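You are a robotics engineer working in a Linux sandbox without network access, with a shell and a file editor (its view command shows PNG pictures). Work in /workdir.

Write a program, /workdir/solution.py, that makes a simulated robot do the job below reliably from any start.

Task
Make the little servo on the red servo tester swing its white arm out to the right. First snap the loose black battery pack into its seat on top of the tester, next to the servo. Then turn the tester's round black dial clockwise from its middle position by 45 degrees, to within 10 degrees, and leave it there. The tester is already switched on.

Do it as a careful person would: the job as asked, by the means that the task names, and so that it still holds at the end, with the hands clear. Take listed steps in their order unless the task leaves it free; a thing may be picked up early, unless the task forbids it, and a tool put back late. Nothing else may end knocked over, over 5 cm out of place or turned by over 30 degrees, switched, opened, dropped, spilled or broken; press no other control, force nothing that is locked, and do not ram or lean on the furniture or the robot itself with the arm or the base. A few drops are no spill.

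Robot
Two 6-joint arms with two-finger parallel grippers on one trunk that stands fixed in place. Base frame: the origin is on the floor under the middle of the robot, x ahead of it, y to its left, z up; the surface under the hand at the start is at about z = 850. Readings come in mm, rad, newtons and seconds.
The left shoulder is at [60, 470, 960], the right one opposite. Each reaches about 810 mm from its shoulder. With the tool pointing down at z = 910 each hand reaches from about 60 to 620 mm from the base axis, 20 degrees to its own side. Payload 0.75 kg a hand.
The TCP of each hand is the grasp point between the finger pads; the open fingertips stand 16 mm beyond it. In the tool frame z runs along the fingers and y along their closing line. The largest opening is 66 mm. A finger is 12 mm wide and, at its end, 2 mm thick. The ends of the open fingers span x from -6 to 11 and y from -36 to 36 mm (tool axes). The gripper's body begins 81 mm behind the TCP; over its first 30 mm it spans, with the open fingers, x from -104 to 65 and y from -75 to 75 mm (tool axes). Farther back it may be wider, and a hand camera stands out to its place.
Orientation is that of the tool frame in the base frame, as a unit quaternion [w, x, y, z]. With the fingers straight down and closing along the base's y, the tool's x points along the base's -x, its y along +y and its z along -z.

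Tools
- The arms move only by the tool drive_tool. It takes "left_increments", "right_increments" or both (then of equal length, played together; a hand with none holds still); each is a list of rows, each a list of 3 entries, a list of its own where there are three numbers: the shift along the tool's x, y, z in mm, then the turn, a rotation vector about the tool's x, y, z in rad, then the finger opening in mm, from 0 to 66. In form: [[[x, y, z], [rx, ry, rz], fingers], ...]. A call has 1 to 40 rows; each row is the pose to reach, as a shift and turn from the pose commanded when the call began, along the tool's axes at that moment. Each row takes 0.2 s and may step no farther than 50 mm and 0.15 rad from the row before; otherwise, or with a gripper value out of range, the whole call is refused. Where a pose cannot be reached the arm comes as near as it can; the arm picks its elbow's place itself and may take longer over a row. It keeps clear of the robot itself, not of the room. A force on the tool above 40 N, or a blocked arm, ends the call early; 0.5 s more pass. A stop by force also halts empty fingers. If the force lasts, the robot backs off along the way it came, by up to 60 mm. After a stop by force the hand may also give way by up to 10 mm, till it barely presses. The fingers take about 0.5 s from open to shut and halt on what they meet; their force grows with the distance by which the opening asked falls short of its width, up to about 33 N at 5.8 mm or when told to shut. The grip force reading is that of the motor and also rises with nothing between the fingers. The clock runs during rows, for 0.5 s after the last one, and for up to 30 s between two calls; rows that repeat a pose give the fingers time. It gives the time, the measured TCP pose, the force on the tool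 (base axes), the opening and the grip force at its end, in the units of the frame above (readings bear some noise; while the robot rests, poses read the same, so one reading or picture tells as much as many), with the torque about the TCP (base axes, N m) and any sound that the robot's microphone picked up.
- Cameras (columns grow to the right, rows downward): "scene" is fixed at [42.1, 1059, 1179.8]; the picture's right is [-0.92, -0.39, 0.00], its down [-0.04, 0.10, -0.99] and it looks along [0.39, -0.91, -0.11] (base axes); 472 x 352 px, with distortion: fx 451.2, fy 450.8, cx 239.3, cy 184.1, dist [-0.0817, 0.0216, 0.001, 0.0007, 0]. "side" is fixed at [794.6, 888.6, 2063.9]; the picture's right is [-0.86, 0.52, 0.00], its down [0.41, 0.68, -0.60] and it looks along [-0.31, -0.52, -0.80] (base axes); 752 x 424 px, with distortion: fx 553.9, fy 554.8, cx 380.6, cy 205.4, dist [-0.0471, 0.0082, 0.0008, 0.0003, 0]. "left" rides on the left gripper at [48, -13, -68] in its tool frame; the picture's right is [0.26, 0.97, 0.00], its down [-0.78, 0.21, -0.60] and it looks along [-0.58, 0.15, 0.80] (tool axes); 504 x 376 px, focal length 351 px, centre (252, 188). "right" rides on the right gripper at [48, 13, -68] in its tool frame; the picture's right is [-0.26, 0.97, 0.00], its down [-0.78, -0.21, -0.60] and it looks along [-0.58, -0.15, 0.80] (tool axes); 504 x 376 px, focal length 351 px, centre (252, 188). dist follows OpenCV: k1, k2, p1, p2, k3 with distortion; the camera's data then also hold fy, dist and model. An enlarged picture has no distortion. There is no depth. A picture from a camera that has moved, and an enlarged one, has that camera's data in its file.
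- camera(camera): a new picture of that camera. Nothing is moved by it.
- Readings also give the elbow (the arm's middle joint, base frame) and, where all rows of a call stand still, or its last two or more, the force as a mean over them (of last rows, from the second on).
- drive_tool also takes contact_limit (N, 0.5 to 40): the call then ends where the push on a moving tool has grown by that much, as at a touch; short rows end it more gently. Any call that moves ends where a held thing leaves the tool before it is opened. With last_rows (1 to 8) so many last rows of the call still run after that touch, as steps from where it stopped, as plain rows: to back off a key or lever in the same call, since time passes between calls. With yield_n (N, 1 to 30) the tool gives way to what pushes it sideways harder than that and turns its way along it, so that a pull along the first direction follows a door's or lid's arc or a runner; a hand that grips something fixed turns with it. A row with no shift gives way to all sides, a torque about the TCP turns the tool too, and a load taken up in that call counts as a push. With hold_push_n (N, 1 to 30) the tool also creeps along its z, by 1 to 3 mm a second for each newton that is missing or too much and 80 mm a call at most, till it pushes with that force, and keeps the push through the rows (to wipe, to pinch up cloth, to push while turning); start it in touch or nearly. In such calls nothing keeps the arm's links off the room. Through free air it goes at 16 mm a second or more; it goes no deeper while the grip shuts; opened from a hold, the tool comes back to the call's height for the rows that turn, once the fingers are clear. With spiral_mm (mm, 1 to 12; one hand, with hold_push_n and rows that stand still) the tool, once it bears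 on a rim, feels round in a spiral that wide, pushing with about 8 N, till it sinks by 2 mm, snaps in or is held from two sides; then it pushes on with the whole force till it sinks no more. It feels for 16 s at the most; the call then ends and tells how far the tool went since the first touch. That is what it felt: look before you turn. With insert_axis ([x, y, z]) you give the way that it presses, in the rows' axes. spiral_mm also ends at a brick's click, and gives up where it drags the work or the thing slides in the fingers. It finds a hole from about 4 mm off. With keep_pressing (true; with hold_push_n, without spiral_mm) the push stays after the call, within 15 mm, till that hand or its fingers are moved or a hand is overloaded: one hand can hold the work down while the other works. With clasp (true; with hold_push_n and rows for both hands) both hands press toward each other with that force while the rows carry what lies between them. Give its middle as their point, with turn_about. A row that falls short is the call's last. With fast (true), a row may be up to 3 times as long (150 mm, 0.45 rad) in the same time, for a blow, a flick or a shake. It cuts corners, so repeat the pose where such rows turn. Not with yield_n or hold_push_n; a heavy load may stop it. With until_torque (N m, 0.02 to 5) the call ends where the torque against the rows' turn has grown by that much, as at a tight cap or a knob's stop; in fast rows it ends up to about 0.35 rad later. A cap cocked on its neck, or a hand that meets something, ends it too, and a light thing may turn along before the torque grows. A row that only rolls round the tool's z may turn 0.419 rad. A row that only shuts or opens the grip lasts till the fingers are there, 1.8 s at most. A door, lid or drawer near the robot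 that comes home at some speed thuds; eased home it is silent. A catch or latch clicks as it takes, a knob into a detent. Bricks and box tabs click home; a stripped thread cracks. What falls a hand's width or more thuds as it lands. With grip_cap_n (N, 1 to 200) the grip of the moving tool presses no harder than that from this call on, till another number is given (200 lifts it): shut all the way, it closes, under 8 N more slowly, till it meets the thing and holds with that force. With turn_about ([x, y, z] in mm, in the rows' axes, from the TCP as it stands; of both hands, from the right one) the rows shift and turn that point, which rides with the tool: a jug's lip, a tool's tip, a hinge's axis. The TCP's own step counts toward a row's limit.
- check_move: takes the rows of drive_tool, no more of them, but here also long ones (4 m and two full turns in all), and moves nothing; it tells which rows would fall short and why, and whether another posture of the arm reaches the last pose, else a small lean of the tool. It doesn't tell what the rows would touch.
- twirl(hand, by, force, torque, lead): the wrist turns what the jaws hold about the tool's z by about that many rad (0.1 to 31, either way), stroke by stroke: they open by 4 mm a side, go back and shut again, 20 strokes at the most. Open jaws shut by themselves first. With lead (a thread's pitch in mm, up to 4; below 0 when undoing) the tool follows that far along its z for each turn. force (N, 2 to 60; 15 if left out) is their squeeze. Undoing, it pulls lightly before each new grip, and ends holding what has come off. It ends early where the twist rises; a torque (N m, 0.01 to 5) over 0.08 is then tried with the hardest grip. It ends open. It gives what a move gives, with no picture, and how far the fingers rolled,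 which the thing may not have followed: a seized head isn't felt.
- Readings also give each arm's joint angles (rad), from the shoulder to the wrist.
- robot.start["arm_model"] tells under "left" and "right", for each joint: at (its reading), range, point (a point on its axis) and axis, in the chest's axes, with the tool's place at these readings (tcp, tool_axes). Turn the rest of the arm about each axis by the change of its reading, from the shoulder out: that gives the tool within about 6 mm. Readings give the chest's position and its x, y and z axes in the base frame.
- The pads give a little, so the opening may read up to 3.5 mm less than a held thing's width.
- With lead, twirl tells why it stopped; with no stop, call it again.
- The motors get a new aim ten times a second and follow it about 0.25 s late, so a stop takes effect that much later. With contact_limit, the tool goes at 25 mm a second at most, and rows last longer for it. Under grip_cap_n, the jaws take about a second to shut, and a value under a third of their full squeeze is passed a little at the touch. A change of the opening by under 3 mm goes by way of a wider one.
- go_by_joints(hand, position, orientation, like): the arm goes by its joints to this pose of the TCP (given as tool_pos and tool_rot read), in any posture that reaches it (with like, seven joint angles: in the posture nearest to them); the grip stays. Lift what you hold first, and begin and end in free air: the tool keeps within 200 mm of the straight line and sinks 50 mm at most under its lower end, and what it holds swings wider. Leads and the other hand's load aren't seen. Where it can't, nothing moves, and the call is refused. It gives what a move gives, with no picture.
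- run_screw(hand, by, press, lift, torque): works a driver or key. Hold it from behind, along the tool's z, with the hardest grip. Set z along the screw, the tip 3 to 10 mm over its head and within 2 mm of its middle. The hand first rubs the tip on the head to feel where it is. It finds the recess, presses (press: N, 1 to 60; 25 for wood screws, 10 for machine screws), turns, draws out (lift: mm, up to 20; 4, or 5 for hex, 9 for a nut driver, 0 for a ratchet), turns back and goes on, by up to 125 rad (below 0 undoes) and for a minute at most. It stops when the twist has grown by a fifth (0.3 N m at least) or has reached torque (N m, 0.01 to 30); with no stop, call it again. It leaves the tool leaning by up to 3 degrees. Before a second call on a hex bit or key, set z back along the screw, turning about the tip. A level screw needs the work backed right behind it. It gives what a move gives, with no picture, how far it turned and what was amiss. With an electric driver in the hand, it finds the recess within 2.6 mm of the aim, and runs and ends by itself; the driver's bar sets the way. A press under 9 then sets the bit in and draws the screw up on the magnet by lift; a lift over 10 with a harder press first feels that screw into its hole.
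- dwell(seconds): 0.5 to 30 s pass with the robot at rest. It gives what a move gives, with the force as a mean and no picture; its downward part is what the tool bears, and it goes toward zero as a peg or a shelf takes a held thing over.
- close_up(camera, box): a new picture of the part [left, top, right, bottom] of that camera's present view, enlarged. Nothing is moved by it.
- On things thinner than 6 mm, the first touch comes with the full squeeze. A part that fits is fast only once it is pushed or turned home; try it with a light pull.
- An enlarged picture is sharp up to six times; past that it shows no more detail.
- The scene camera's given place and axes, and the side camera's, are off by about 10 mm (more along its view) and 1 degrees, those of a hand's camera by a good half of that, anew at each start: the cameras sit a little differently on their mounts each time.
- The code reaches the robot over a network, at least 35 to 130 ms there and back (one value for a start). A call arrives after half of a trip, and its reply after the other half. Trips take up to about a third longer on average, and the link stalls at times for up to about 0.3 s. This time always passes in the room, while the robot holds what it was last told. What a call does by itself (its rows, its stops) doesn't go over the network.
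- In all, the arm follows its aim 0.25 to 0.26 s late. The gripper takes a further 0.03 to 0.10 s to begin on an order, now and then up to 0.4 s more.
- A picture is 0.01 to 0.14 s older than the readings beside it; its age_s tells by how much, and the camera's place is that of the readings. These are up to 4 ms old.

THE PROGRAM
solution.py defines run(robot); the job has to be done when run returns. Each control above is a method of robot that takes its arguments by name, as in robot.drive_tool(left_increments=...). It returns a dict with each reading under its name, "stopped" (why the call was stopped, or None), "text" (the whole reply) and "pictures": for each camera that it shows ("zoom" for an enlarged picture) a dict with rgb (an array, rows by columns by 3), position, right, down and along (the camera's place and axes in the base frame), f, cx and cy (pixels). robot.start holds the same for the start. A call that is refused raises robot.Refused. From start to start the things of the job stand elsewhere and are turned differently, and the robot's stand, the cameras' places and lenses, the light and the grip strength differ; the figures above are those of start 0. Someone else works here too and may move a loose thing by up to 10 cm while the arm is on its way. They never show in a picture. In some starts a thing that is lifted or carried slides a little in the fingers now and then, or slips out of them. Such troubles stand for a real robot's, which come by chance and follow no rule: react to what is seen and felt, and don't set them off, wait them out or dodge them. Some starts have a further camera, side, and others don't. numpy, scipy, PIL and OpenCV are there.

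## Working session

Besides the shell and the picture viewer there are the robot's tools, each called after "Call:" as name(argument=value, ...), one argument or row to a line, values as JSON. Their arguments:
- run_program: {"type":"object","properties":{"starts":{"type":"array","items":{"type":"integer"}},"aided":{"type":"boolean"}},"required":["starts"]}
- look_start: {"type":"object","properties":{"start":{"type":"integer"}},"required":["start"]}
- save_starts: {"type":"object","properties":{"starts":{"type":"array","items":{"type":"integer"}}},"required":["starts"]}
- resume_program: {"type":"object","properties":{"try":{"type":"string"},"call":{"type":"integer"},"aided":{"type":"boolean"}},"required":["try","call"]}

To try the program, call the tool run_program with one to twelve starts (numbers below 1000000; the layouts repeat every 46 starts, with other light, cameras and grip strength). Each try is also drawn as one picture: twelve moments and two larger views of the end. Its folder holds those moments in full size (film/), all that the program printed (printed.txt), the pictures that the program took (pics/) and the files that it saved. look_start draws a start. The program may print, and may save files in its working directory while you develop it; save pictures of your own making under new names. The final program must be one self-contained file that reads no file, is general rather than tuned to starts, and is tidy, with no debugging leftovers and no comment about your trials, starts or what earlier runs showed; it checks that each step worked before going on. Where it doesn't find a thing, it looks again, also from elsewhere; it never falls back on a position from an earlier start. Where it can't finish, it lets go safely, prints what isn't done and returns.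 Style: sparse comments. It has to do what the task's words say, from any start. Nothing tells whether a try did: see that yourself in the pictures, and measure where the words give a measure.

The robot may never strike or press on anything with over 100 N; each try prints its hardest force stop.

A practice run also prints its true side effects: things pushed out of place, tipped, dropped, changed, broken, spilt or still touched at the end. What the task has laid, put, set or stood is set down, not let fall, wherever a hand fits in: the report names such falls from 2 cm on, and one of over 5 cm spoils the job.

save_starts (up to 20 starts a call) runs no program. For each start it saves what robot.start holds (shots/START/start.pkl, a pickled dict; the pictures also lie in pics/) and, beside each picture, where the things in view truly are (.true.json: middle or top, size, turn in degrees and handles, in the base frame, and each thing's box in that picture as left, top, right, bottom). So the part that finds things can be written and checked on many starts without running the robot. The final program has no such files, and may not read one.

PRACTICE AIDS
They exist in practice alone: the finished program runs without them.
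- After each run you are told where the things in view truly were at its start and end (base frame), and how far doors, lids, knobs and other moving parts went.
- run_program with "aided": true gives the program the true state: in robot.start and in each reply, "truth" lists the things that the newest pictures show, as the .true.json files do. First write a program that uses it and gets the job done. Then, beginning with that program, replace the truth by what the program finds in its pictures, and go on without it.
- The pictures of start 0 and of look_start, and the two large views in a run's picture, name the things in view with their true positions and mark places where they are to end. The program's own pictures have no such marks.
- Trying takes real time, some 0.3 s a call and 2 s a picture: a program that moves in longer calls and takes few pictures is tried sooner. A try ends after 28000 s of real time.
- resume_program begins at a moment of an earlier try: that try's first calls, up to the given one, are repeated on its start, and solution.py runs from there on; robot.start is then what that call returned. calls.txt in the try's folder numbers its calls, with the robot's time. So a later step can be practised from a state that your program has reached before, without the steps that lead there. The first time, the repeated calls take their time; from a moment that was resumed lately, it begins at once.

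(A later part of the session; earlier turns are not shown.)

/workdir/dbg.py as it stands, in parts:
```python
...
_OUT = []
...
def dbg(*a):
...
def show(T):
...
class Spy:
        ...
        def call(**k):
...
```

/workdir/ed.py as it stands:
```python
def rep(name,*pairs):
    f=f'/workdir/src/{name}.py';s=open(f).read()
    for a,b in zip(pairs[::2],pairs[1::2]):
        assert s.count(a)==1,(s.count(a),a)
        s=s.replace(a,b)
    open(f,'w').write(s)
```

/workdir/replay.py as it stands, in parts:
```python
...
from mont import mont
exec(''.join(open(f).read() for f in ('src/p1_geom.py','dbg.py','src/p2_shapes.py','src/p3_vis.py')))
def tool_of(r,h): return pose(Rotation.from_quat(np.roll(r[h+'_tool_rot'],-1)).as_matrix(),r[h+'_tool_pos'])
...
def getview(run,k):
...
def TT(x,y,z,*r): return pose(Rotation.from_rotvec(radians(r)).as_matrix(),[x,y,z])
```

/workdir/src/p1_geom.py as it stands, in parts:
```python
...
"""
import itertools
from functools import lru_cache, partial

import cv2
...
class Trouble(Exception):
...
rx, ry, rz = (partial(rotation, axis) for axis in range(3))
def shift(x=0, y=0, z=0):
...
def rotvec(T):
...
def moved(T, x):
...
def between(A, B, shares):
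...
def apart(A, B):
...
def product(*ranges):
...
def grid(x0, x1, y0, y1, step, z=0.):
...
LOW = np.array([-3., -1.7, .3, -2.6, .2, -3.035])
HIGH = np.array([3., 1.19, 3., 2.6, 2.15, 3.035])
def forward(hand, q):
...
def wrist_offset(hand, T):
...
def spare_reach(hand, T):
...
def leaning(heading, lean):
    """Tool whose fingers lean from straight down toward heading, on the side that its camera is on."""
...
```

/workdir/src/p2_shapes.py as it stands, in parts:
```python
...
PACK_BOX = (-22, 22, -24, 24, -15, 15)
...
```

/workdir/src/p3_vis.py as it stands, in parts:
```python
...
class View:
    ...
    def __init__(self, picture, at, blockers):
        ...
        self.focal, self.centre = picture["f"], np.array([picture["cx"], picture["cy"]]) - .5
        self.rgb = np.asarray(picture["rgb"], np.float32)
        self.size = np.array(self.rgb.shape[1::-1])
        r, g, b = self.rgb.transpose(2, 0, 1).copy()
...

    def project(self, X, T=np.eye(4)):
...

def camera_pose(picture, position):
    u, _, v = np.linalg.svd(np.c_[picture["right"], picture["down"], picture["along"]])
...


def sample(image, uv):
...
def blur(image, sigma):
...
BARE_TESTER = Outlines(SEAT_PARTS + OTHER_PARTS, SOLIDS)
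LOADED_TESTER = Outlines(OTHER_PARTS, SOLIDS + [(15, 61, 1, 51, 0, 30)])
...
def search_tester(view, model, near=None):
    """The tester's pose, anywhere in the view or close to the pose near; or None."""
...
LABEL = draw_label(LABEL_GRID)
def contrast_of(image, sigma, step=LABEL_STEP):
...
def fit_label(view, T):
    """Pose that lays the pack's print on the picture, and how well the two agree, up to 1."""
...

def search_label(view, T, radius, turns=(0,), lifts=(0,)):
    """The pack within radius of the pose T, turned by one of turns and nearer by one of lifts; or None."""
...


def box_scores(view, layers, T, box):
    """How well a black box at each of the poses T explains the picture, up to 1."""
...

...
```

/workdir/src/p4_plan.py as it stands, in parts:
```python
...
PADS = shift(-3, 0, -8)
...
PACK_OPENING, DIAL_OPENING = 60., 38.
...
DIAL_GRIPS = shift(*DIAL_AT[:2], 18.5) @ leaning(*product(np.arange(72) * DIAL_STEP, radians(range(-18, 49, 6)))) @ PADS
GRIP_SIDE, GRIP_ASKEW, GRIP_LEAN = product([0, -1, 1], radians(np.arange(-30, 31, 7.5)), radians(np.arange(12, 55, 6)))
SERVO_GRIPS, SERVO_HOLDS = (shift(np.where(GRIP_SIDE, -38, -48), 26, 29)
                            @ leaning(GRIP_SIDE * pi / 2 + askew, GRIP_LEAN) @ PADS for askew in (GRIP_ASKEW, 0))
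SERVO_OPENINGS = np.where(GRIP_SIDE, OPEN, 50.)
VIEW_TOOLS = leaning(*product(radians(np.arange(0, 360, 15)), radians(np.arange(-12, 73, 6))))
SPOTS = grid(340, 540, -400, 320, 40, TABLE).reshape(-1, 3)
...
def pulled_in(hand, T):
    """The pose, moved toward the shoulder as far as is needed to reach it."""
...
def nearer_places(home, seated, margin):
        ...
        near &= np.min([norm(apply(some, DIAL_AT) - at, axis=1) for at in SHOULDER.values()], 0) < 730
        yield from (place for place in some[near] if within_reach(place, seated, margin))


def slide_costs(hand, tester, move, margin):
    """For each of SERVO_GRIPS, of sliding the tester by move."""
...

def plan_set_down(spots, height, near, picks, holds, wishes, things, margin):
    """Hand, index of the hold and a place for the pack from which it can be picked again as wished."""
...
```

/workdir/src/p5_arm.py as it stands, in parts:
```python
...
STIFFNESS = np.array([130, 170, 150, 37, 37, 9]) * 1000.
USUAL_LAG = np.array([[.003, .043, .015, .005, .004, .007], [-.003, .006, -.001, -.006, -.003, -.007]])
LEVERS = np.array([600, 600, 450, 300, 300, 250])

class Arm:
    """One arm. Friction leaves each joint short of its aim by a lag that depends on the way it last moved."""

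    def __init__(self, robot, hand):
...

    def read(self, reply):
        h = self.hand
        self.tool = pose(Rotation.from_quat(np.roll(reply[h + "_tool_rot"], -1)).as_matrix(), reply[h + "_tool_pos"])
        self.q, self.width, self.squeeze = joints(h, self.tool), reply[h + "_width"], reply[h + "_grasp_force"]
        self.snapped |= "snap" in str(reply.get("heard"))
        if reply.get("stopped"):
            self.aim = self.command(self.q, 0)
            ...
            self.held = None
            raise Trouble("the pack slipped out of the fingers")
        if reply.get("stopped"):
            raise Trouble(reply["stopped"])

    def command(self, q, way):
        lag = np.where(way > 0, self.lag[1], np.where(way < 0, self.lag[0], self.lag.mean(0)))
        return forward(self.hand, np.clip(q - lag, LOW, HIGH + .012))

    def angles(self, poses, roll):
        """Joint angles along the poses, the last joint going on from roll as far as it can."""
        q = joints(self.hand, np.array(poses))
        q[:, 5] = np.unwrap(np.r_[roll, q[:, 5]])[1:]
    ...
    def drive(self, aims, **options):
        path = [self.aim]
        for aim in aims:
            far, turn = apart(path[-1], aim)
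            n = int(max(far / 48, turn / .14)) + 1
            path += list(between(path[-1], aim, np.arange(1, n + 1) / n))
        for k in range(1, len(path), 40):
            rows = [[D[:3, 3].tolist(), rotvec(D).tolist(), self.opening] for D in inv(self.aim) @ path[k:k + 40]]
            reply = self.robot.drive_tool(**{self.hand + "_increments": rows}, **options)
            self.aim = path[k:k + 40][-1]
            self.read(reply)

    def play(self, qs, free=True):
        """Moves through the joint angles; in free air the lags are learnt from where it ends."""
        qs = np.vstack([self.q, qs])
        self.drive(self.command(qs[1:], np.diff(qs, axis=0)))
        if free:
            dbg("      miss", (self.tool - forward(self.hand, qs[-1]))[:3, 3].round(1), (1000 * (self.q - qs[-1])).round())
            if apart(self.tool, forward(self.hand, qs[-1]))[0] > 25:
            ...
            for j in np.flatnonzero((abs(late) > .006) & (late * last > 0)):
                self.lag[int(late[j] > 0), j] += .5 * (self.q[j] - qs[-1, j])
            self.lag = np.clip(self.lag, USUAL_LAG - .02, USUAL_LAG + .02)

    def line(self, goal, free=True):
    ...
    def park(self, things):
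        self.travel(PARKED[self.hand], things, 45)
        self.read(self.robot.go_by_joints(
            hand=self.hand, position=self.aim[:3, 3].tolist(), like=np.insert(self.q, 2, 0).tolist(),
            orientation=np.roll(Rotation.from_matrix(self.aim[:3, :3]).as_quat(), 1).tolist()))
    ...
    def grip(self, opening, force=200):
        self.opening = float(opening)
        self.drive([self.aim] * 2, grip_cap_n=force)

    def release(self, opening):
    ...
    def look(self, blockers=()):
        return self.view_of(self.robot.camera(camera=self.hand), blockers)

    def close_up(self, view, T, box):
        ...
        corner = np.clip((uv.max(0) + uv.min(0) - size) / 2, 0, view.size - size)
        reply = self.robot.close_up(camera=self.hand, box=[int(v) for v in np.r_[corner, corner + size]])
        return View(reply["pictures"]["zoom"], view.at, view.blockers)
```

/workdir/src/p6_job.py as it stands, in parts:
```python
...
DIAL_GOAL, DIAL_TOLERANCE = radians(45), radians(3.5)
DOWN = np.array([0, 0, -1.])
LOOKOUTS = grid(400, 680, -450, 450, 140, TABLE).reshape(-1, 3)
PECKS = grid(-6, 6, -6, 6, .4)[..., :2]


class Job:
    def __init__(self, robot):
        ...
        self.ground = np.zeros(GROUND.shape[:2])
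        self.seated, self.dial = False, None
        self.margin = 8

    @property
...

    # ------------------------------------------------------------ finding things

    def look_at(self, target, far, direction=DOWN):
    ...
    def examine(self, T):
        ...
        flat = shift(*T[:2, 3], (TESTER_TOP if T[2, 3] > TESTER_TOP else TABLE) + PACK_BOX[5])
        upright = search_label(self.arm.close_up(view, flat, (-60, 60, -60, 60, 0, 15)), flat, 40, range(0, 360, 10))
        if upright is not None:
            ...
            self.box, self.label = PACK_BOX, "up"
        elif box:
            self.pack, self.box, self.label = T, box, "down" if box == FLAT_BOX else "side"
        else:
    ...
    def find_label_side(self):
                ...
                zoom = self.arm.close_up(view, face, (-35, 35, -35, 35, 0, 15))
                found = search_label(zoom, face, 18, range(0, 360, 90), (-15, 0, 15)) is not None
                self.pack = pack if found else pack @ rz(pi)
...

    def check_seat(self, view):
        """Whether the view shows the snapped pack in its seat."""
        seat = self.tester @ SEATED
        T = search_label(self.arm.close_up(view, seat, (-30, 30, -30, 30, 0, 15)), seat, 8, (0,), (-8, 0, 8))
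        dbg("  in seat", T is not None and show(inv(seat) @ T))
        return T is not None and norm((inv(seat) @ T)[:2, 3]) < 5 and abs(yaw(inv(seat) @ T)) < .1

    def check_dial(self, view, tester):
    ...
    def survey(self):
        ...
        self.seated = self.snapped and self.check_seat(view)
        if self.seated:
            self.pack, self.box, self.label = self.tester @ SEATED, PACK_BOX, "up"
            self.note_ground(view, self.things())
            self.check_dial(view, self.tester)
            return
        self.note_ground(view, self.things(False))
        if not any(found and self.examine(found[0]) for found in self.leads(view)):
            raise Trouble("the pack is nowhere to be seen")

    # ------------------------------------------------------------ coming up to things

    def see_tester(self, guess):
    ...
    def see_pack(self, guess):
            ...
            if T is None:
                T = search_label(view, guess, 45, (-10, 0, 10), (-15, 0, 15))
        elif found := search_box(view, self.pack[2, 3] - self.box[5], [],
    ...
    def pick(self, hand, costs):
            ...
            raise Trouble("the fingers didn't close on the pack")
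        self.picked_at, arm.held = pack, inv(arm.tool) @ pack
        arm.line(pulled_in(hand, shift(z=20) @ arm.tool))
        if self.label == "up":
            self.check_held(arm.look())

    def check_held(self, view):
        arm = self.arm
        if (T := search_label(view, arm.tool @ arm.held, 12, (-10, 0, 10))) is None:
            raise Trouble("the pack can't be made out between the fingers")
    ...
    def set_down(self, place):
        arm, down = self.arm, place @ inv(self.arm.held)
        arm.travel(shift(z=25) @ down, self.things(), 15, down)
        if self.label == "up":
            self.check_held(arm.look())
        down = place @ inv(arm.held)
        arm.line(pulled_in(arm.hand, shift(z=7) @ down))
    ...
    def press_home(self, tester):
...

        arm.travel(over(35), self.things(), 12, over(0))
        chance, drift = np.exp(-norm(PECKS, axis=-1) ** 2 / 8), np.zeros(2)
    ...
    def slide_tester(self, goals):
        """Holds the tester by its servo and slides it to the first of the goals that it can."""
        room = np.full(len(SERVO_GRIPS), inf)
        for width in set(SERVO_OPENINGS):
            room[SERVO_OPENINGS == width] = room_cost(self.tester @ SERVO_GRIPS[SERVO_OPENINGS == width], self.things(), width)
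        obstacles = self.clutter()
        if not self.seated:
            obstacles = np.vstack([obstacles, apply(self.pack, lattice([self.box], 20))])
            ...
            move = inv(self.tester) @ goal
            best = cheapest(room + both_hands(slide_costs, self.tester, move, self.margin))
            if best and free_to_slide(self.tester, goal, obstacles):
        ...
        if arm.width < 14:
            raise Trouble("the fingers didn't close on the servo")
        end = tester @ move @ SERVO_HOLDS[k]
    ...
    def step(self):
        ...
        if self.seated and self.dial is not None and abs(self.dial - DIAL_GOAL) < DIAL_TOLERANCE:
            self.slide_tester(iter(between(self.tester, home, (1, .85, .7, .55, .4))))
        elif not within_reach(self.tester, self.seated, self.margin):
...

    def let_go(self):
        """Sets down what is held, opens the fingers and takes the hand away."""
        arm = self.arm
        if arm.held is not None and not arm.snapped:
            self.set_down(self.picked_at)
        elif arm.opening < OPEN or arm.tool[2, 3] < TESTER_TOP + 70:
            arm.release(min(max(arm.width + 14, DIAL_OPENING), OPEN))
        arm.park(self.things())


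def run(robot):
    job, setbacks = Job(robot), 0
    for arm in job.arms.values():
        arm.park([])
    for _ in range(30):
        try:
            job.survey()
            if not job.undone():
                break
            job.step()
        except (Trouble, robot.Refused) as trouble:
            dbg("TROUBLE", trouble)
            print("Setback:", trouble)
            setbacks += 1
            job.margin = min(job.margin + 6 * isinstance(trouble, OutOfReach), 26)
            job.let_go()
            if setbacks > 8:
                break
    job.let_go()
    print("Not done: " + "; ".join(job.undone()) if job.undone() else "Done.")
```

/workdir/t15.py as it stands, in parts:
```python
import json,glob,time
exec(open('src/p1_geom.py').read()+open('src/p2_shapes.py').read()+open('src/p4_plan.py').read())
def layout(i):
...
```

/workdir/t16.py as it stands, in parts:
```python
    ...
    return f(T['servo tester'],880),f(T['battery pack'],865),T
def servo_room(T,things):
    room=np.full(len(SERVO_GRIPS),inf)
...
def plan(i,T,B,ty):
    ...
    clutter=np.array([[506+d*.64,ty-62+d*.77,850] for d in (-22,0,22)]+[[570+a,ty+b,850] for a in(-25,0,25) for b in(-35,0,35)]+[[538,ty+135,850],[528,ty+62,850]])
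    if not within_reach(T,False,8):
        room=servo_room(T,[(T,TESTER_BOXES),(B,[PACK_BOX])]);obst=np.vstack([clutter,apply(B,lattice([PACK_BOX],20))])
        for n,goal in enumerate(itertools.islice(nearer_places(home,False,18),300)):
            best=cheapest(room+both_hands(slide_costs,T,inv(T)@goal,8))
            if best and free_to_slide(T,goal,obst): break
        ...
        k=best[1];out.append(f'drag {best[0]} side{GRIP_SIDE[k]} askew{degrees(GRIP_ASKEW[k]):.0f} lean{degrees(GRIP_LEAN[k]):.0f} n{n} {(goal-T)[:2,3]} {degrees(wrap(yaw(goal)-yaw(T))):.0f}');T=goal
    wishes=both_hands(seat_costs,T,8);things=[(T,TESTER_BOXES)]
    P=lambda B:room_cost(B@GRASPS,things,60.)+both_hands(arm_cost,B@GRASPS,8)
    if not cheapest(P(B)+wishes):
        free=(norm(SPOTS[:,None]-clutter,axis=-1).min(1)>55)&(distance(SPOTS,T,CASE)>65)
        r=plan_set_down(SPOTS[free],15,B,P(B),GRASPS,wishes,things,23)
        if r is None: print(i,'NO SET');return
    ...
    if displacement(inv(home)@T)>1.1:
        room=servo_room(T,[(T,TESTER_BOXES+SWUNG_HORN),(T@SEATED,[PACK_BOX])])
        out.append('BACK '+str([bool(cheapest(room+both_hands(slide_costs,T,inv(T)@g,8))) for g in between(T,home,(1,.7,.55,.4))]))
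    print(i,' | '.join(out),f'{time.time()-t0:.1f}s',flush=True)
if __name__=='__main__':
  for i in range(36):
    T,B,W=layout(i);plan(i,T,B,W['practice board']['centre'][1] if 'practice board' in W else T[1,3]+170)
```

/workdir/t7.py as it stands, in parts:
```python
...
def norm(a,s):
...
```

```bash
cd /workdir; python3 - <<'EOF'
from ed import rep
rep('p3_vis',
'''        self.rgb = np.asarray(picture["rgb"], np.float32)
''','''        self.rgb = balanced(np.asarray(picture["rgb"], np.float32))
''',
'''def camera_pose(picture, position):''','''def balanced(rgb):
    """The picture without its colour cast, which shows in the light and nearly grey parts."""
    pixels = rgb[::3, ::3].reshape(-1, 3) + 1
    pixels = pixels[(pixels.max(1) < 250) & (pixels.min(1) > .55 * pixels.max(1))]
    if len(pixels) < 100:
        return rgb
    pixels = pixels[pixels[:, 1] >= np.percentile(pixels[:, 1], 60)]
    return rgb / np.median(pixels / pixels[:, 1:2], 0)


def camera_pose(picture, position):''')
s=open('src/p3_vis.py').read()
a=s.index('def search_label(');b=s.index('def box_scores')
s=s[:a]+'''def search_label(view, poses, radius):
    """The pack within radius of one of the poses, or None."""
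    want = contrast_of(cv2.resize(blur(LABEL, 2), (39, 36), interpolation=cv2.INTER_AREA), .6, 1)
    X = grid(-19 - radius, 19 + radius, -22.25 - radius, 12.75 + radius, 1, PACK_BOX[5])
    poses = np.reshape(poses, (-1, 4, 4))
    image = blur(view.layers["green"], .4 * view.focal / apart(view.at, poses[0])[0])
    guesses = []
    for T in poses:
        score = cv2.matchTemplate(contrast_of(sample(image, view.project(X, T)), .6, 1), want, cv2.TM_CCOEFF_NORMED)
        _, best, _, (x, y) = cv2.minMaxLoc(score)
        guesses.append((best, T @ shift(x - radius, y - radius)))
    for _, T in sorted(guesses, key=lambda guess: -guess[0])[:3]:
        T, match = fit_label(view, T)
        dbg("    label", show(T), round(match, 2), round(_, 2))
        if match > .7:
            return T
    return None


def variants(view, T, lifts, turns):
    """The pose T, nearer to the camera by each of the lifts and turned by each of the turns in degrees."""
    lift, turn = product(lifts, radians(turns))
    toward = view.at[:3, 3] - T[:3, 3]
    return shift(*np.outer(toward / norm(toward), lift)) @ T @ rz(turn)


'''+s[b:]
open('src/p3_vis.py','w').write(s)

rep('p5_arm',
'''USUAL_LAG = np.array([[.003, .043, .015, .005, .004, .007], [-.003, .006, -.001, -.006, -.003, -.007]])
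''','''USUAL_LAG = np.array([[.003, .054, .015, .005, .005, .004], [-.003, .007, -.001, -.003, -.001, -.004]])
''',
'''    """One arm. Friction leaves each joint short of its aim by a lag that depends on the way it last moved."""
''','''    """One arm. Friction and weight leave each joint off its aim by a lag that depends on the way it last moved."""
''',
'''            raise Trouble("the pack slipped out of the fingers")
        if reply.get("stopped"):
            raise Trouble(reply["stopped"])

    def command(self, q, way):
        lag = np.where(way > 0, self.lag[1], np.where(way < 0, self.lag[0], self.lag.mean(0)))
        return forward(self.hand, np.clip(q - lag, LOW, HIGH + .012))
''','''            raise Trouble("the pack slipped out of the fingers")
        return reply.get("stopped")

    def load(self, q):
        reach = norm(wrist_offset(self.hand, forward(self.hand, q))[..., :2], axis=-1, keepdims=True)
        return np.where([0, 1, 1, 0, 0, 0], reach / 550, 1)

    def command(self, q, way):
        lag = np.where(way > 0, self.lag[1], np.where(way < 0, self.lag[0], self.lag.mean(0)))
        return forward(self.hand, np.clip(q - lag * self.load(q), LOW, HIGH + .012))
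''',
'''        path = [self.aim]
        for aim in aims:
            far, turn = apart(path[-1], aim)
            n = int(max(far / 48, turn / .14)) + 1
            path += list(between(path[-1], aim, np.arange(1, n + 1) / n))
        for k in range(1, len(path), 40):
            rows = [[D[:3, 3].tolist(), rotvec(D).tolist(), self.opening] for D in inv(self.aim) @ path[k:k + 40]]
            reply = self.robot.drive_tool(**{self.hand + "_increments": rows}, **options)
            self.aim = path[k:k + 40][-1]
            self.read(reply)
''','''        """Commands the poses in turn; tells why it was stopped, if it was."""
        path = [self.aim]
        for aim in aims:
            far, turn = apart(path[-1], aim)
            n = int(max(far / 48, turn / .14)) + 1
            path += list(between(path[-1], aim, np.arange(1, n + 1) / n))
        for k in range(1, len(path), 40):
            rows = [[D[:3, 3].tolist(), rotvec(D).tolist(), self.opening] for D in inv(self.aim) @ path[k:k + 40]]
            reply = self.robot.drive_tool(**{self.hand + "_increments": rows}, **options)
            self.aim = path[k:k + 40][-1]
            if stopped := self.read(reply):
                return stopped
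        return None
''',
'''        qs = np.vstack([self.q, qs])
        self.drive(self.command(qs[1:], np.diff(qs, axis=0)))
        if free:
''','''        for again in (True, True, False):
            qs = np.vstack([self.q, qs])
            if not (stopped := self.drive(self.command(qs[1:], np.diff(qs, axis=0)))):
                break
            # On a stretched arm the joints' friction alone may read as 40 N.
            stretched = "force" in stopped and spare_reach(self.hand, self.tool) < 60
            if not (stretched and free and again):
                raise (OutOfReach if stretched else Trouble)(stopped)
            qs = qs[1 + norm((qs[1:] - self.q) * LEVERS, axis=1).argmin():]
        if free:
''',
'''                self.lag[int(late[j] > 0), j] += .5 * (self.q[j] - qs[-1, j])
            self.lag = np.clip(self.lag, USUAL_LAG - .02, USUAL_LAG + .02)
''','''                self.lag[int(late[j] > 0), j] += .4 * (self.q[j] - qs[-1, j])
            self.lag = np.clip(self.lag, USUAL_LAG - .02, USUAL_LAG + .02)
''',
'''        self.drive([self.aim] * 2, grip_cap_n=force)
''','''        if self.drive([self.aim] * 2, grip_cap_n=force):
            self.drive([self.aim] * 2)
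''')

rep('p6_job',
'''flat, 40, range(0, 360, 10))''','''variants(view, flat, 0, range(0, 360, 10)), 40)''',
'''search_label(zoom, face, 18, range(0, 360, 90), (-15, 0, 15)) is not None''','''search_label(zoom, variants(view, face, (-15, 0, 15), range(0, 360, 90)), 18) is not None''',
'''seat, 8, (0,), (-8, 0, 8))''','''variants(view, seat, (-8, 0, 8), 0), 8)''',
'''search_label(view, guess, 45, (-10, 0, 10), (-15, 0, 15))''','''search_label(view, variants(view, guess, (-15, 0, 15), (-10, 0, 10)), 45)''',
'''search_label(view, arm.tool @ arm.held, 12, (-10, 0, 10))''','''search_label(view, arm.tool @ SLIDES @ arm.held, 12)''',
'''PECKS = grid(-6, 6, -6, 6, .4)[..., :2]
''','''PECKS = grid(-6, 6, -6, 6, .4)[..., :2]
SLIDES = shift(z=np.arange(-8, 25, 8))[:, None, None] @ ry(radians(range(-30, 31, 15)))[:, None] @ rz(radians([-7, 0, 7]))
''')
EOF
python3 - <<'EOF'
exec(open('/workdir/replay.py').read())
SLIDES = shift(z=np.arange(-8, 25, 8))[:, None, None] @ ry(radians(range(-30, 31, 15)))[:, None] @ rz(radians([-7, 0, 7]))
import time
for run,k0,P,ks in (('017_start10',19,TT(502.7,-56.1,869.7,-.6,-.1,-88.5),(22,25)),('016_start0',63,TT(455.7,-190.9,890,2.3,2.3,-89.6),(66,69))):
    v,tool=getview(run,k0);held=inv(tool)@search_label(v,P,8);print(show(held))
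    for k in ks:
        v,tool=getview(run,k);t=time.time();T=search_label(v,tool@SLIDES@held,12);h2=inv(tool)@T
        print(k,'tool frame shift',(h2-held)[:3,3],'rot',degrees(rotvec(h2@inv(held))),'world',tool[:3,:3]@(h2-held)[:3,3],_OUT[-1][-10:],time.time()-t)
for k,T,m in ((43,TT(660.3,193.2,878.2,.3,-1,-15.6),BARE_TESTER),(96,TT(663.5,188.1,879.1,-.6,-2.7,-17.3),LOADED_TESTER),(120,TT(657.4,192,877,0,0,-17.3),LOADED_TESTER)):
    v,_=getview('017_start1',k);search_tester(v,m,T);print(_OUT[-1])
EOF
```

```text
[3.6 0.7 7.2] r[ -0.2 154.9   1. ]
22 tool frame shift [ 0.25 -1.76 18.8 ] rot [ 3.99 -0.34 -0.16] world [  8.26  -0.66 -16.96]  0.98 0.76 0.32512950897216797
25 tool frame shift [ 0.21 -1.4  18.85] rot [ 3.54 -0.5  -0.21] world [ -1.15   8.63 -16.78]  0.98 0.77 0.32047343254089355
[-0.3 -0.4  8.7] r[104.9 103.3  38.8]
66 tool frame shift [ 3.99  0.25 18.95] rot [-1.26 17.73  2.06] world [  6.11  13.31 -12.67]  0.97 0.78 0.3206441402435303
69 tool frame shift [ 5.02 -0.42 21.82] rot [ 1.64 19.28  2.49] world [ 12.52   1.19 -18.53]  0.93 0.81 0.32056260108947754
 -1   0.0     tester [660.  192.9 878. ] r[  0.   -0.3 -15.2] 0.69 89 [0.68, 0.69, 0.69, 0.69]
 -1   0.0     tester [663.1 188.2 879.6] r[ -0.7  -1.6 -16.6] 0.74 180 [0.74, 0.74, 0.74, 0.74]
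 -1   0.0     tester [657.1 191.6 877.3] r[ -0.5   0.4 -17.2] 0.63 87 [0.62, 0.62, 0.62, 0.66]
```

```bash
cd /workdir; python3 - <<'EOF'
from ed import rep
rep('p1_geom','''import itertools
''','''import itertools
from contextlib import suppress
''')
rep('p5_arm',
'''    def read(self, reply):
        h = self.hand
''','''    def call(self, control, **arguments):
        try:
            reply = getattr(self.robot, control)(**arguments)
        except self.robot.Refused as refusal:
            raise Trouble(refusal) from None
        self.snapped |= "snap" in str(reply.get("heard"))
        return reply

    def read(self, reply):
        h = self.hand
''',
'''        self.snapped |= "snap" in str(reply.get("heard"))
        if reply.get("stopped"):''','''        if reply.get("stopped"):''',
'''self.robot.drive_tool(**{''','''self.call("drive_tool", **{''',
'''self.robot.go_by_joints(
            hand=''','''self.call(
            "go_by_joints", hand=''',
'self.robot.camera(camera=self.hand)','self.call("camera", camera=self.hand)',
'self.robot.close_up(camera=self.hand, ','self.call("close_up", camera=self.hand, ',
'''        for again in (True, True, False):
''','''        for again in (True, True, False):
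            if self.held is not None and self.snapped:
                return
''')
s=open('src/p6_job.py').read()
a=s.index('    def let_go(self)')
s=s[:a]+'''    def let_go(self):
        """Sets down what is held, opens the fingers and takes the hand away."""
        if not (arm := self.arm):
            return
        for _ in range(3):
            with suppress(Trouble):
                if arm.held is not None and not arm.snapped:
                    self.set_down(self.picked_at)
        with suppress(Trouble):
            if arm.opening < OPEN or arm.tool[2, 3] < TESTER_TOP + 70:
                arm.release(np.clip(arm.width + 14, DIAL_OPENING, OPEN))


def run(robot):
    job, setbacks = Job(robot), []
    job.park()
    for _ in range(30):
        try:
            job.survey()
            if not job.undone():
                break
            job.step()
        except Trouble as trouble:
            dbg("TROUBLE", trouble)
            dbg(print("Setback:", str(trouble)[:70]))
            setbacks.append(trouble)
            job.margin = min(job.margin + 6 * isinstance(trouble, OutOfReach), 30)
            job.let_go()
            if len(setbacks) > 8:
                break
    job.park()
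    if job.undone():
        print("Not done:", "; ".join(job.undone()), *[f"({trouble})" for trouble in setbacks[-1:]])
    else:
        print("Done.")
'''
open('src/p6_job.py','w').write(s)
rep('p6_job',
'''        self.seated, self.dial = False, None
        self.margin = 8
''','''        self.may_be_tipped, self.seated, self.dial = False, False, None
        self.margin = 12
''',
'''    # ------------------------------------------------------------ finding things
''','''    def park(self):
        for arm in [self.arm] if self.arm else self.arms.values():
            with suppress(Trouble):
                arm.park(self.things())

    # ------------------------------------------------------------ finding things
''',
'''        elif box:
''','''        elif box and self.may_be_tipped:
''',
'''    def check_seat(self, view):
        """Whether the view shows the snapped pack in its seat."""
        seat = self.tester @ SEATED
''','''    def in_seat(self, T):
        D = inv(self.tester @ SEATED) @ T
        return self.snapped and norm(D[:2, 3]) < 5 and abs(yaw(D)) < .1

    def check_seat(self, view):
        seat = self.tester @ SEATED
''',
'''        return T is not None and norm((inv(seat) @ T)[:2, 3]) < 5 and abs(yaw(inv(seat) @ T)) < .1
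''','''        return T is not None and self.in_seat(T)
''',
'''        if self.seated:
            self.pack, self.box, self.label = self.tester @ SEATED, PACK_BOX, "up"
            self.note_ground(view, self.things())
            self.check_dial(view, self.tester)
            return
        self.note_ground(view, self.things(False))
        if not any(found and self.examine(found[0]) for found in self.leads(view)):
            raise Trouble("the pack is nowhere to be seen")
''','''        if self.seated:
            self.pack, self.box, self.label = self.tester @ SEATED, PACK_BOX, "up"
            self.note_ground(view, self.things())
            self.check_dial(view, self.tester)
            return
        self.note_ground(view, self.things(False))
        if not any(found and self.examine(found[0]) for found in self.leads(view)):
            self.may_be_tipped = True
            raise Trouble("the pack is nowhere to be seen")
        self.seated = self.label == "up" and self.in_seat(self.pack)
''',
'''        self.picked_at, arm.held = pack, inv(arm.tool) @ pack
        arm.line(pulled_in(hand, shift(z=20) @ arm.tool))
        if self.label == "up":
            self.check_held(arm.look())
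''','''        self.picked_at, arm.held, self.may_be_tipped = pack, inv(arm.tool) @ pack, True
        arm.line(pulled_in(hand, shift(z=20) @ arm.tool))
        if self.label == "up":
            self.check_held(arm.look())
''',
'''        arm.travel(shift(z=25) @ down, self.things(), 15, down)
        if self.label == "up":
            self.check_held(arm.look())
''','''        arm.travel(shift(z=30) @ down, self.things(), CARRY_ROOM, down)
        if self.label == "up":
            with suppress(Trouble):
                self.check_held(arm.look())
''',
'''self.things(), 12, over(0))''','''self.things(), CARRY_ROOM, over(0))''',
'''DOWN = np.array''','''CARRY_ROOM = 25
DOWN = np.array''')
rep('p4_plan','''        some[near] if'''[8:],'''        some[near] if'''[8:])
EOF
sed -i 's/,False,8)/,False,12)/; s/False,18)/False,22)/; s/@goal,8)/@goal,8)/; s/seat_costs,T,8/seat_costs,T,12/; s/GRASPS,8)/GRASPS,12)/; s/things,23)/things,27)/; s/-45),8)/-45),12)/; s/>1.1:/>1:/' t16.py
python3 build.py; time python3 t16.py | grep -n "drag\|NO\|move"
```

```text
1:0 drag left side0 askew0 lean30 n0 [-10.   0.] -12 | seat right 42 1.9 | dial right 45 lean36 1.0 0.4s
2:1 drag left side0 askew30 lean36 n0 [-40.  30.] 30 | seat left 36 3.1 | dial left 45 lean30 1.2 | BACK [True, True, True, True] 0.6s
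5:4 drag left side1 askew-7 lean48 n0 [-30.  30.] -30 | move right [460. -80.] -120 | seat left 42 2.0 | dial left 45 lean42 1.5 | BACK [False, False, False, False] 1.1s
9:8 drag right side0 askew0 lean30 n0 [-20. -20.] 12 | seat right 36 2.1 | dial right 45 lean24 0.2 0.3s
10:9 move right [460. -80.] -75 | seat left 36 2.1 | dial left 45 lean36 1.7 0.7s
11:10 move right [420. -40.] 165 | seat left 24 0.9 | dial left 15 lean48 7.0 0.5s
12:11 move left [460. 120.] -135 | seat left 24 0.1 | dial left 35 lean48 3.2 0.7s
13:12 drag right side0 askew0 lean30 n0 [-30. -20.] 6 | seat right 36 2.6 | dial right 45 lean36 1.0 0.4s
14:13 move left [420.   0.] 180 | seat left 24 0.1 | dial left 25 lean42 5.4 0.8s
15:14 drag right side1 askew30 lean54 n18 [-10. -10.] 12 | seat right 42 1.7 | dial right 40 lean48 3.2 0.7s
16:15 drag right side0 askew0 lean30 n0 [-30. -20.] -12 | seat right 36 2.5 | dial right 45 lean36 1.8 0.4s
17:16 move right [ 460. -160.] 45 | seat right 30 0.4 | dial left 20 lean42 6.6 1.2s
19:18 drag right side-1 askew0 lean48 n0 [-10.  10.] 6 | seat right 24 0.1 | dial left 25 lean48 4.8 0.6s
21:20 drag right side-1 askew-15 lean30 n0 [-50. -20.] -30 | move right [ 420. -160.] -120 | seat right 24 0.1 | dial right 30 lean24 4.1 | BACK [False, False, False, False] 8.1s
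22:21 drag left side0 askew0 lean42 n0 [-10. -20.] -12 | seat right 42 2.5 | dial right 40 lean48 2.9 0.4s
23:22 drag left side1 askew0 lean42 n0 [-20.  20.] -12 | move right [460. -80.] -120 | seat left 42 1.5 | dial left 45 lean30 0.4 1.0s
24:23 move left [420.   0.] 180 | seat left 24 0.4 | dial left 25 lean48 5.0 0.6s
27:26 move right [380. -80.] 60 | seat left 24 0.6 | dial right 45 lean30 0.6 1.5s
28:27 move right [ 460. -200.] 105 | seat right 30 1.4 | dial right 45 lean30 0.2 1.7s
29:28 drag right side1 askew0 lean48 n0 [-30. -10.] -18 | seat right 42 2.0 | dial right 45 lean30 0.6 0.6s
30:29 move left [460.   0.] 180 | seat left 30 1.6 | dial left 35 lean42 3.6 0.6s
33:32 drag left side0 askew0 lean24 n0 [-20.   0.] 6 | seat left 36 2.8 | dial left 45 lean30 0.5 0.4s
35:34 drag right side1 askew0 lean48 n0 [-30. -20.] -6 | seat right 42 2.5 | dial right 45 lean42 1.7 0.4s
36:35 drag left side-1 askew0 lean42 n0 [-30.  20.] 24 | move right [460.   0.] 0 | seat left 24 0.1 | dial left 20 lean42 6.7 5.7s
real	0m33.766s
user	0m29.404s
sys	0m1.247s
```

```bash
cd /workdir; python3 - <<'EOF'
from ed import rep
s=open('src/p4_plan.py').read()
a=s.index('GRIP_SIDE, GRIP_ASKEW');b=s.index('VIEW_TOOLS =')
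s=s[:a]+'''# The tester is slid by its servo or by the seated pack: x and z of the grip, its heading, the opening.
HANDLES = np.array([(-48, 29, 0, 50), (-38, 29, -90, OPEN), (-38, 29, 90, OPEN),
                    *[(38, 15, heading, PACK_OPENING) for heading in (0, 90, 180, 270)]])
HANDLE, ASKEW, HANDLE_LEAN = product(range(len(HANDLES)), radians(np.arange(-30, 31, 7.5)), radians(range(12, 55, 6)))
SLIDE_GRIPS, SLIDE_HOLDS = (shift(HANDLES[HANDLE, 0], 26, HANDLES[HANDLE, 1])
                            @ leaning(radians(HANDLES[HANDLE, 2]) + askew, HANDLE_LEAN) @ PADS for askew in (ASKEW, 0))
SLIDE_OPENINGS, BY_PACK = HANDLES[HANDLE, 3], HANDLE > 2
'''+s[b:]
s=s.replace('SERVO_GRIPS','SLIDE_GRIPS').replace('SERVO_HOLDS','SLIDE_HOLDS').replace('GRIP_ASKEW','ASKEW')
open('src/p4_plan.py','w').write(s)
rep('p4_plan','''def slide_costs(hand, tester, move, margin):''','''def ways_back(tester, home):
    """Places between the two, the nearest to home first."""
    far, turn = product(*[np.linspace(0, 1, 7)] * 2)
    places = shift(*np.outer((tester - home)[:3, 3], far)) @ home @ rz(turn * yaw(inv(home) @ tester))
    left = displacement(inv(home) @ places)
    return places[np.argsort(left + (far + turn) / 20)][:np.sum(left < .9 * left.max())]


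def handle_costs(tester, things, seated):
    cost = np.where(BY_PACK, 1 if seated else inf, 0)
    for width in set(SLIDE_OPENINGS):
        cost[SLIDE_OPENINGS == width] += room_cost(tester @ SLIDE_GRIPS[SLIDE_OPENINGS == width], things, width)
    return cost


def slide_costs(hand, tester, move, margin):''')
s=open('src/p6_job.py').read()
s=s.replace('SERVO_GRIPS','SLIDE_GRIPS').replace('SERVO_HOLDS','SLIDE_HOLDS').replace('SERVO_OPENINGS','SLIDE_OPENINGS')
open('src/p6_job.py','w').write(s)
rep('p6_job','''        """Holds the tester by its servo and slides it to the first of the goals that it can."""
        room = np.full(len(SLIDE_GRIPS), inf)
        for width in set(SLIDE_OPENINGS):
            room[SLIDE_OPENINGS == width] = room_cost(self.tester @ SLIDE_GRIPS[SLIDE_OPENINGS == width], self.things(), width)
        obstacles = self.clutter()
''','''        """Slides the tester to the first of the goals that it can."""
        room, obstacles = handle_costs(self.tester, self.things(), self.seated), self.clutter()
''',
'''self.tester, move, self.margin))''','''self.tester, move, self.margin - 6))''',
'''"the fingers didn't close on the servo"''','''"the fingers didn't get hold of the tester"''',
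'''iter(between(self.tester, home, (1, .85, .7, .55, .4)))''','ways_back(self.tester, home)',
'''        guess = arm.tool @ inv(SLIDE_HOLDS[k])
        arm.release(SLIDE_OPENINGS[k])
''','''        guess = arm.tool @ inv(SLIDE_HOLDS[k])
        if BY_PACK[k]:
            arm.press(arm.tool, 8)
        arm.release(SLIDE_OPENINGS[k])
''')
s=open('t16.py').read()
a=s.index('def servo_room');b=s.index('def plan')
s=s[:a]+s[b:]
s=s.replace("servo_room(T,[(T,TESTER_BOXES),(B,[PACK_BOX])])","handle_costs(T,[(T,TESTER_BOXES),(B,[PACK_BOX])],False)").replace("servo_room(T,[(T,TESTER_BOXES+SWUNG_HORN),(T@SEATED,[PACK_BOX])])","handle_costs(T,[(T,TESTER_BOXES+SWUNG_HORN),(T@SEATED,[PACK_BOX])],True)")
s=s.replace('GRIP_SIDE','HANDLE').replace('GRIP_ASKEW','ASKEW').replace('GRIP_LEAN','HANDLE_LEAN').replace('@goal,8)','@goal,6)')
s=s.replace("out.append('BACK '+str([bool(cheapest(room+both_hands(slide_costs,T,inv(T)@g,8))) for g in between(T,home,(1,.7,.55,.4))]))","out.append('BACK '+str(next(((b[0],int(HANDLE[b[1]]),round(float(displacement(inv(home)@g)),2)) for g in ways_back(T,home) if (b:=cheapest(room+both_hands(slide_costs,T,inv(T)@g,6)))),None)))")
s=s.replace("for i in range(36):","for i in map(int,sys.argv[1:]) if sys.argv[1:] else range(36):")
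open('t16.py','w').write(s)
EOF
python3 build.py; time python3 t16.py 1 4 20 35 14
```

```text
Traceback (most recent call last):
  File "/workdir/t16.py", line 34, in <module>
    T,B,W=layout(i);plan(i,T,B,W['practice board']['centre'][1] if 'practice board' in W else T[1,3]+170)
                    ~~~~^^^^^^^^^^^^^^^^^^^^^^^^^^^^^^^^^^^^^^^^^^^^^^^^^^^^^^^^^^^^^^^^^^^^^^^^^^^^^^^^^
  File "/workdir/t16.py", line 29, in plan
    room=handle_costs(T,[(T,TESTER_BOXES+SWUNG_HORN),(T@SEATED,[PACK_BOX])],True)
  File "/workdir/solution.py", line 736, in handle_costs
    cost[SLIDE_OPENINGS == width] += room_cost(tester @ SLIDE_GRIPS[SLIDE_OPENINGS == width], things, width)
numpy._core._exceptions._UFuncOutputCastingError: Cannot cast ufunc 'add' output from dtype('float64') to dtype('int64') with casting rule 'same_kind'

real	0m3.019s
user	0m2.538s
sys	0m0.395s
```

```bash
cd /workdir; sed -i 's/np.where(BY_PACK, 1 if seated else inf, 0)/np.where(BY_PACK, 1. if seated else inf, 0)/' src/p4_plan.py; python3 build.py; time python3 t16.py 1 4 20 35 14
```

```text
1 drag left side0 askew30 lean36 n0 [-40.  30.] 30 | seat left 36 3.1 | dial left 45 lean30 1.2 | BACK ('left', 0, 0.0) 1.2s
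4 drag left side2 askew-7 lean48 n0 [-30.  30.] -30 | move right [460. -80.] -120 | seat left 42 2.0 | dial left 45 lean42 1.5 | BACK ('left', 4, 0.49) 1.9s
20 drag right side1 askew-15 lean30 n0 [-50. -20.] -30 | move right [ 420. -160.] -120 | seat right 24 0.1 | dial right 30 lean24 4.1 | BACK ('left', 5, 0.0) 8.4s
35 drag left side1 askew0 lean42 n0 [-30.  20.] 24 | move right [460.   0.] 0 | seat left 24 0.1 | dial left 20 lean42 6.7 5.2s
14 drag right side2 askew30 lean54 n18 [-10. -10.] 12 | seat right 42 1.7 | dial right 40 lean48 3.2 0.9s
real	0m19.723s
user	0m18.665s
sys	0m0.865s
```

Call:
run_program(
  starts=[4,10,20,14],
)

```text
start 4: the program ran to its end; ended at 215 s after 103 calls; force stops 1, the hardest at 40 N; side effects: none; picture: runs/018_start4/film.png
truly, at the start (base frame, mm): servo tester middle [683.0, 114.0, 884.0], turned -83.0 degrees; servo angle dial middle [655.0, 149.0, 889.0], turned to -0.0 degrees (shut -90.0, open 90.0); battery pack middle [450.0, -100.0, 865.0], turned -90.0 degrees; vise crank middle [540.0, 683.0, 886.0], turned to 0.0 degrees (shut 0.0, open 3960.0); jumper wire middle [506.0, 178.0, 852.0], turned 50.0 degrees; printed block middle [555.0, 572.0, 863.0], turned -66.0 degrees; alcohol dispenser dish middle [550.0, 450.0, 950.0], slid to -0.0 (shut 0.0, open 7.0); scrap cup middle [550.0, 820.0, 880.0], turned -90.0 degrees; sweep button middle [660.0, 69.0, 883.0], slid to -0.0 (shut 0.0, open 3.0); servo tester switch middle [656.0, 105.0, 882.0], turned to 12.0 degrees (shut -12.0, open 12.0); alcohol dispenser middle [550.0, 450.0, 894.0], turned -90.0 degrees
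truly, at the end (base frame, mm): servo tester middle [641.0, 128.0, 884.0], turned -106.0 degrees; servo angle dial middle [628.0, 171.0, 889.0], turned to 47.6 degrees (shut -90.0, open 90.0); alcohol dispenser dish middle [550.0, 450.0, 950.0], slid to -0.0 (shut 0.0, open 7.0); alcohol dispenser middle [550.0, 450.0, 894.0], turned -90.0 degrees; flux brush middle [538.0, 375.0, 866.0], turned -32.0 degrees; printed block middle [555.0, 572.0, 863.0], turned -66.0 degrees; jumper wire middle [528.0, 302.0, 852.0], turned -55.0 degrees; jumper wire middle [569.0, 329.0, 852.0], turned -15.0 degrees; vise crank middle [540.0, 683.0, 886.0], turned to 0.0 degrees (shut 0.0, open 3960.0); practice board middle [570.0, 240.0, 858.0], turned -86.0 degrees
truly, parts that move: servo angle dial turns from -90 (shut) to 90 (open) degrees: -0 at the start, -0 to 47.6 on the way, 47.6 at the end; vise crank turns from 0 (shut) to 3960 (open) degrees: 0 at the start, 0 to 0 on the way, 0 at the end; alcohol dispenser dish slides from 0 (shut) to 7 (open) mm: -0 at the start, -0 to -0 on the way, -0 at the end; sweep button slides from 0 (shut) to 3 (open) mm: -0 at the start, -0 to -0 on the way, -0 at the end; servo tester switch turns from -12 (shut) to 12 (open) degrees: 12 at the start, 12 to 12 on the way, 12 at the end; servo horn turns from -92 (shut) to 92 (open) degrees: -0 at the start, -0 to 47.5 on the way, 47.5 at the end; relays drawer slides from 0 (shut) to 118 (open) mm: 0 at the start, 0 to 0 on the way, 0 at the end; soldering station switch turns from -12 (shut) to 12 (open) degrees: -12 at the start, -12 to -12 on the way, -12 at the end
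Done.

start 10: the program ran to its end; ended at 250 s after 111 calls; force stops 2, the hardest at 40 N; side effects: none; picture: runs/018_start10/film.png
truly, at the start (base frame, mm): servo tester middle [637.0, 134.0, 884.0], turned 154.0 degrees; servo angle dial middle [682.0, 139.0, 889.0], turned to -0.0 degrees (shut -90.0, open 90.0); jumper wire middle [556.0, 228.0, 852.0], turned 50.0 degrees; battery pack middle [500.0, -50.0, 865.0], turned -90.0 degrees; sweep button middle [612.0, 177.0, 883.0], slid to -0.0 (shut 0.0, open 3.0); jumper wire middle [579.0, 351.0, 852.0], turned -55.0 degrees; practice board middle [620.0, 290.0, 858.0], turned -86.0 degrees; servo tester switch middle [644.0, 162.0, 882.0], turned to 12.0 degrees (shut -12.0, open 12.0); servo horn middle [647.0, 91.0, 921.0], turned to -0.0 degrees (shut -92.0, open 92.0); flux brush middle [588.0, 425.0, 866.0], turned -32.0 degrees; jumper wire middle [619.0, 379.0, 852.0], turned -15.0 degrees; alcohol dispenser dish middle [600.0, 500.0, 950.0], slid to -0.0 (shut 0.0, open 7.0); three-way terminal block middle [678.0, 315.0, 857.0], turned -62.0 degrees; alcohol dispenser middle [600.0, 500.0, 894.0], turned -90.0 degrees
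truly, at the end (base frame, mm): servo tester middle [634.0, 135.0, 884.0], turned 153.0 degrees; servo angle dial middle [679.0, 139.0, 889.0], turned to 43.8 degrees (shut -90.0, open 90.0); alcohol dispenser dish middle [600.0, 500.0, 950.0], slid to -0.0 (shut 0.0, open 7.0); alcohol dispenser middle [600.0, 500.0, 894.0], turned -90.0 degrees; flux brush middle [588.0, 425.0, 866.0], turned -32.0 degrees; jumper wire middle [579.0, 351.0, 852.0], turned -55.0 degrees; jumper wire middle [619.0, 379.0, 852.0], turned -15.0 degrees
truly, parts that move: servo angle dial turns from -90 (shut) to 90 (open) degrees: -0 at the start, -0 to 43.8 on the way, 43.8 at the end; sweep button slides from 0 (shut) to 3 (open) mm: -0 at the start, -0 to -0 on the way, -0 at the end; servo tester switch turns from -12 (shut) to 12 (open) degrees: 12 at the start, 12 to 12 on the way, 12 at the end; servo horn turns from -92 (shut) to 92 (open) degrees: -0 at the start, -0 to 43.5 on the way, 43.5 at the end; alcohol dispenser dish slides from 0 (shut) to 7 (open) mm: -0 at the start, -0 to -0 on the way, -0 at the end
Setback: no way to slide the tester
Done.

start 20: the program ran to its end; ended at 268 s after 133 calls; force stops 0; side effects: none; picture: runs/018_start20/film.png
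truly, at the start (base frame, mm): servo tester middle [616.0, -81.0, 884.0], turned 135.0 degrees; servo angle dial middle [660.0, -91.0, 889.0], turned to -0.0 degrees (shut -90.0, open 90.0); battery pack middle [450.0, -150.0, 865.0], turned -90.0 degrees; jumper wire middle [506.0, 128.0, 852.0], turned 50.0 degrees; practice board middle [570.0, 190.0, 858.0], turned -86.0 degrees; jumper wire middle [528.0, 252.0, 852.0], turned -55.0 degrees; servo horn middle [612.0, -125.0, 921.0], turned to -0.0 degrees (shut -92.0, open 92.0); sweep button middle [606.0, -31.0, 883.0], slid to -0.0 (shut 0.0, open 3.0); flux brush middle [538.0, 325.0, 866.0], turned -32.0 degrees; jumper wire middle [569.0, 279.0, 852.0], turned -15.0 degrees; servo tester switch middle [632.0, -57.0, 882.0], turned to 12.0 degrees (shut -12.0, open 12.0); alcohol dispenser dish middle [550.0, 400.0, 950.0], slid to -0.0 (shut 0.0, open 7.0); three-way terminal block middle [628.0, 215.0, 857.0], turned -62.0 degrees
truly, at the end (base frame, mm): servo tester middle [603.0, -93.0, 884.0], turned 129.0 degrees; servo angle dial middle [645.0, -108.0, 889.0], turned to 45.9 degrees (shut -90.0, open 90.0); alcohol dispenser dish middle [550.0, 400.0, 950.0], slid to -0.0 (shut 0.0, open 7.0); alcohol dispenser middle [550.0, 400.0, 894.0], turned -90.0 degrees; printed block middle [555.0, 522.0, 863.0], turned -66.0 degrees; flux brush middle [538.0, 325.0, 866.0], turned -32.0 degrees; vise crank middle [540.0, 633.0, 886.0], turned to 0.0 degrees (shut 0.0, open 3960.0); jumper wire middle [569.0, 279.0, 852.0], turned -15.0 degrees
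truly, parts that move: servo angle dial turns from -90 (shut) to 90 (open) degrees: -0 at the start, -0 to 45.9 on the way, 45.9 at the end; servo horn turns from -92 (shut) to 92 (open) degrees: -0 at the start, -0 to 45.6 on the way, 45.6 at the end; sweep button slides from 0 (shut) to 3 (open) mm: -0 at the start, -0 to -0 on the way, -0 at the end; servo tester switch turns from -12 (shut) to 12 (open) degrees: 12 at the start, 12 to 12 on the way, 12 at the end; alcohol dispenser dish slides from 0 (shut) to 7 (open) mm: -0 at the start, -0 to -0 on the way, -0 at the end; vise crank turns from 0 (shut) to 3960 (open) degrees: 0 at the start, 0 to 0 on the way, 0 at the end; third-lowest-row far-left drawer slides from 0 (shut) to 118 (open) mm: 0 at the start, 0 to 0 on the way, 0 at the end; second-lowest-row far-left drawer slides from 0 (shut) to 118 (open) mm: 0 at the start, 0 to 0 on the way, 0 at the end
Done.

start 14: the program ran to its end; ended at 216 s after 105 calls; force stops 0; side effects: none; picture: runs/018_start14/film.png
truly, at the start (base frame, mm): servo tester middle [636.0, -94.0, 884.0], turned -106.0 degrees; servo angle dial middle [624.0, -51.0, 889.0], turned to -0.0 degrees (shut -90.0, open 90.0); battery pack middle [450.0, -250.0, 865.0], turned -90.0 degrees; jumper wire middle [506.0, 28.0, 852.0], turned 50.0 degrees; jumper wire middle [528.0, 152.0, 852.0], turned -55.0 degrees; sweep button middle [597.0, -126.0, 883.0], slid to -0.0 (shut 0.0, open 3.0); flux brush middle [538.0, 225.0, 866.0], turned -32.0 degrees; practice board middle [570.0, 90.0, 858.0], turned -86.0 degrees; servo tester switch middle [608.0, -92.0, 882.0], turned to 12.0 degrees (shut -12.0, open 12.0); alcohol dispenser dish middle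 [550.0, 300.0, 950.0], slid to -0.0 (shut 0.0, open 7.0); jumper wire middle [569.0, 179.0, 852.0], turned -15.0 degrees; alcohol dispenser middle [550.0, 300.0, 894.0], turned -90.0 degrees; servo horn middle [676.0, -77.0, 921.0], turned to -0.0 degrees (shut -92.0, open 92.0); three-way terminal block middle [628.0, 115.0, 857.0], turned -62.0 degrees
truly, at the end (base frame, mm): servo tester middle [611.0, -89.0, 884.0], turned -126.0 degrees; servo angle dial middle [614.0, -44.0, 889.0], turned to 44.0 degrees (shut -90.0, open 90.0); alcohol dispenser dish middle [550.0, 300.0, 950.0], slid to -0.0 (shut 0.0, open 7.0); vise crank middle [540.0, 533.0, 886.0], turned to 0.0 degrees (shut 0.0, open 3960.0); printed block middle [555.0, 422.0, 863.0], turned -66.0 degrees; alcohol dispenser middle [550.0, 300.0, 894.0], turned -90.0 degrees; scrap cup middle [550.0, 670.0, 880.0], turned -90.0 degrees; vise jaw middle [630.0, 535.0, 885.0], slid to 0.0 (shut 0.0, open 44.0); flux brush middle [538.0, 225.0, 866.0], turned -32.0 degrees
truly, parts that move: servo angle dial turns from -90 (shut) to 90 (open) degrees: -0 at the start, -1.1 to 44 on the way, 44 at the end; sweep button slides from 0 (shut) to 3 (open) mm: -0 at the start, -0 to -0 on the way, -0 at the end; servo tester switch turns from -12 (shut) to 12 (open) degrees: 12 at the start, 12 to 12 on the way, 12 at the end; alcohol dispenser dish slides from 0 (shut) to 7 (open) mm: -0 at the start, -0 to -0 on the way, -0 at the end; servo horn turns from -92 (shut) to 92 (open) degrees: -0 at the start, -0.5 to 43.5 on the way, 43.5 at the end; vise crank turns from 0 (shut) to 3960 (open) degrees: 0 at the start, 0 to 0 on the way, 0 at the end; vise jaw slides from 0 (shut) to 44 (open) mm: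 0 at the start, 0 to 0 on the way, 0 at the end; solder wire end slides from 0 (shut) to 35 (open) mm: -0 at the start, -0 to -0 on the way, -0 at the end
Setback: the tester is not where it was
Done.
```

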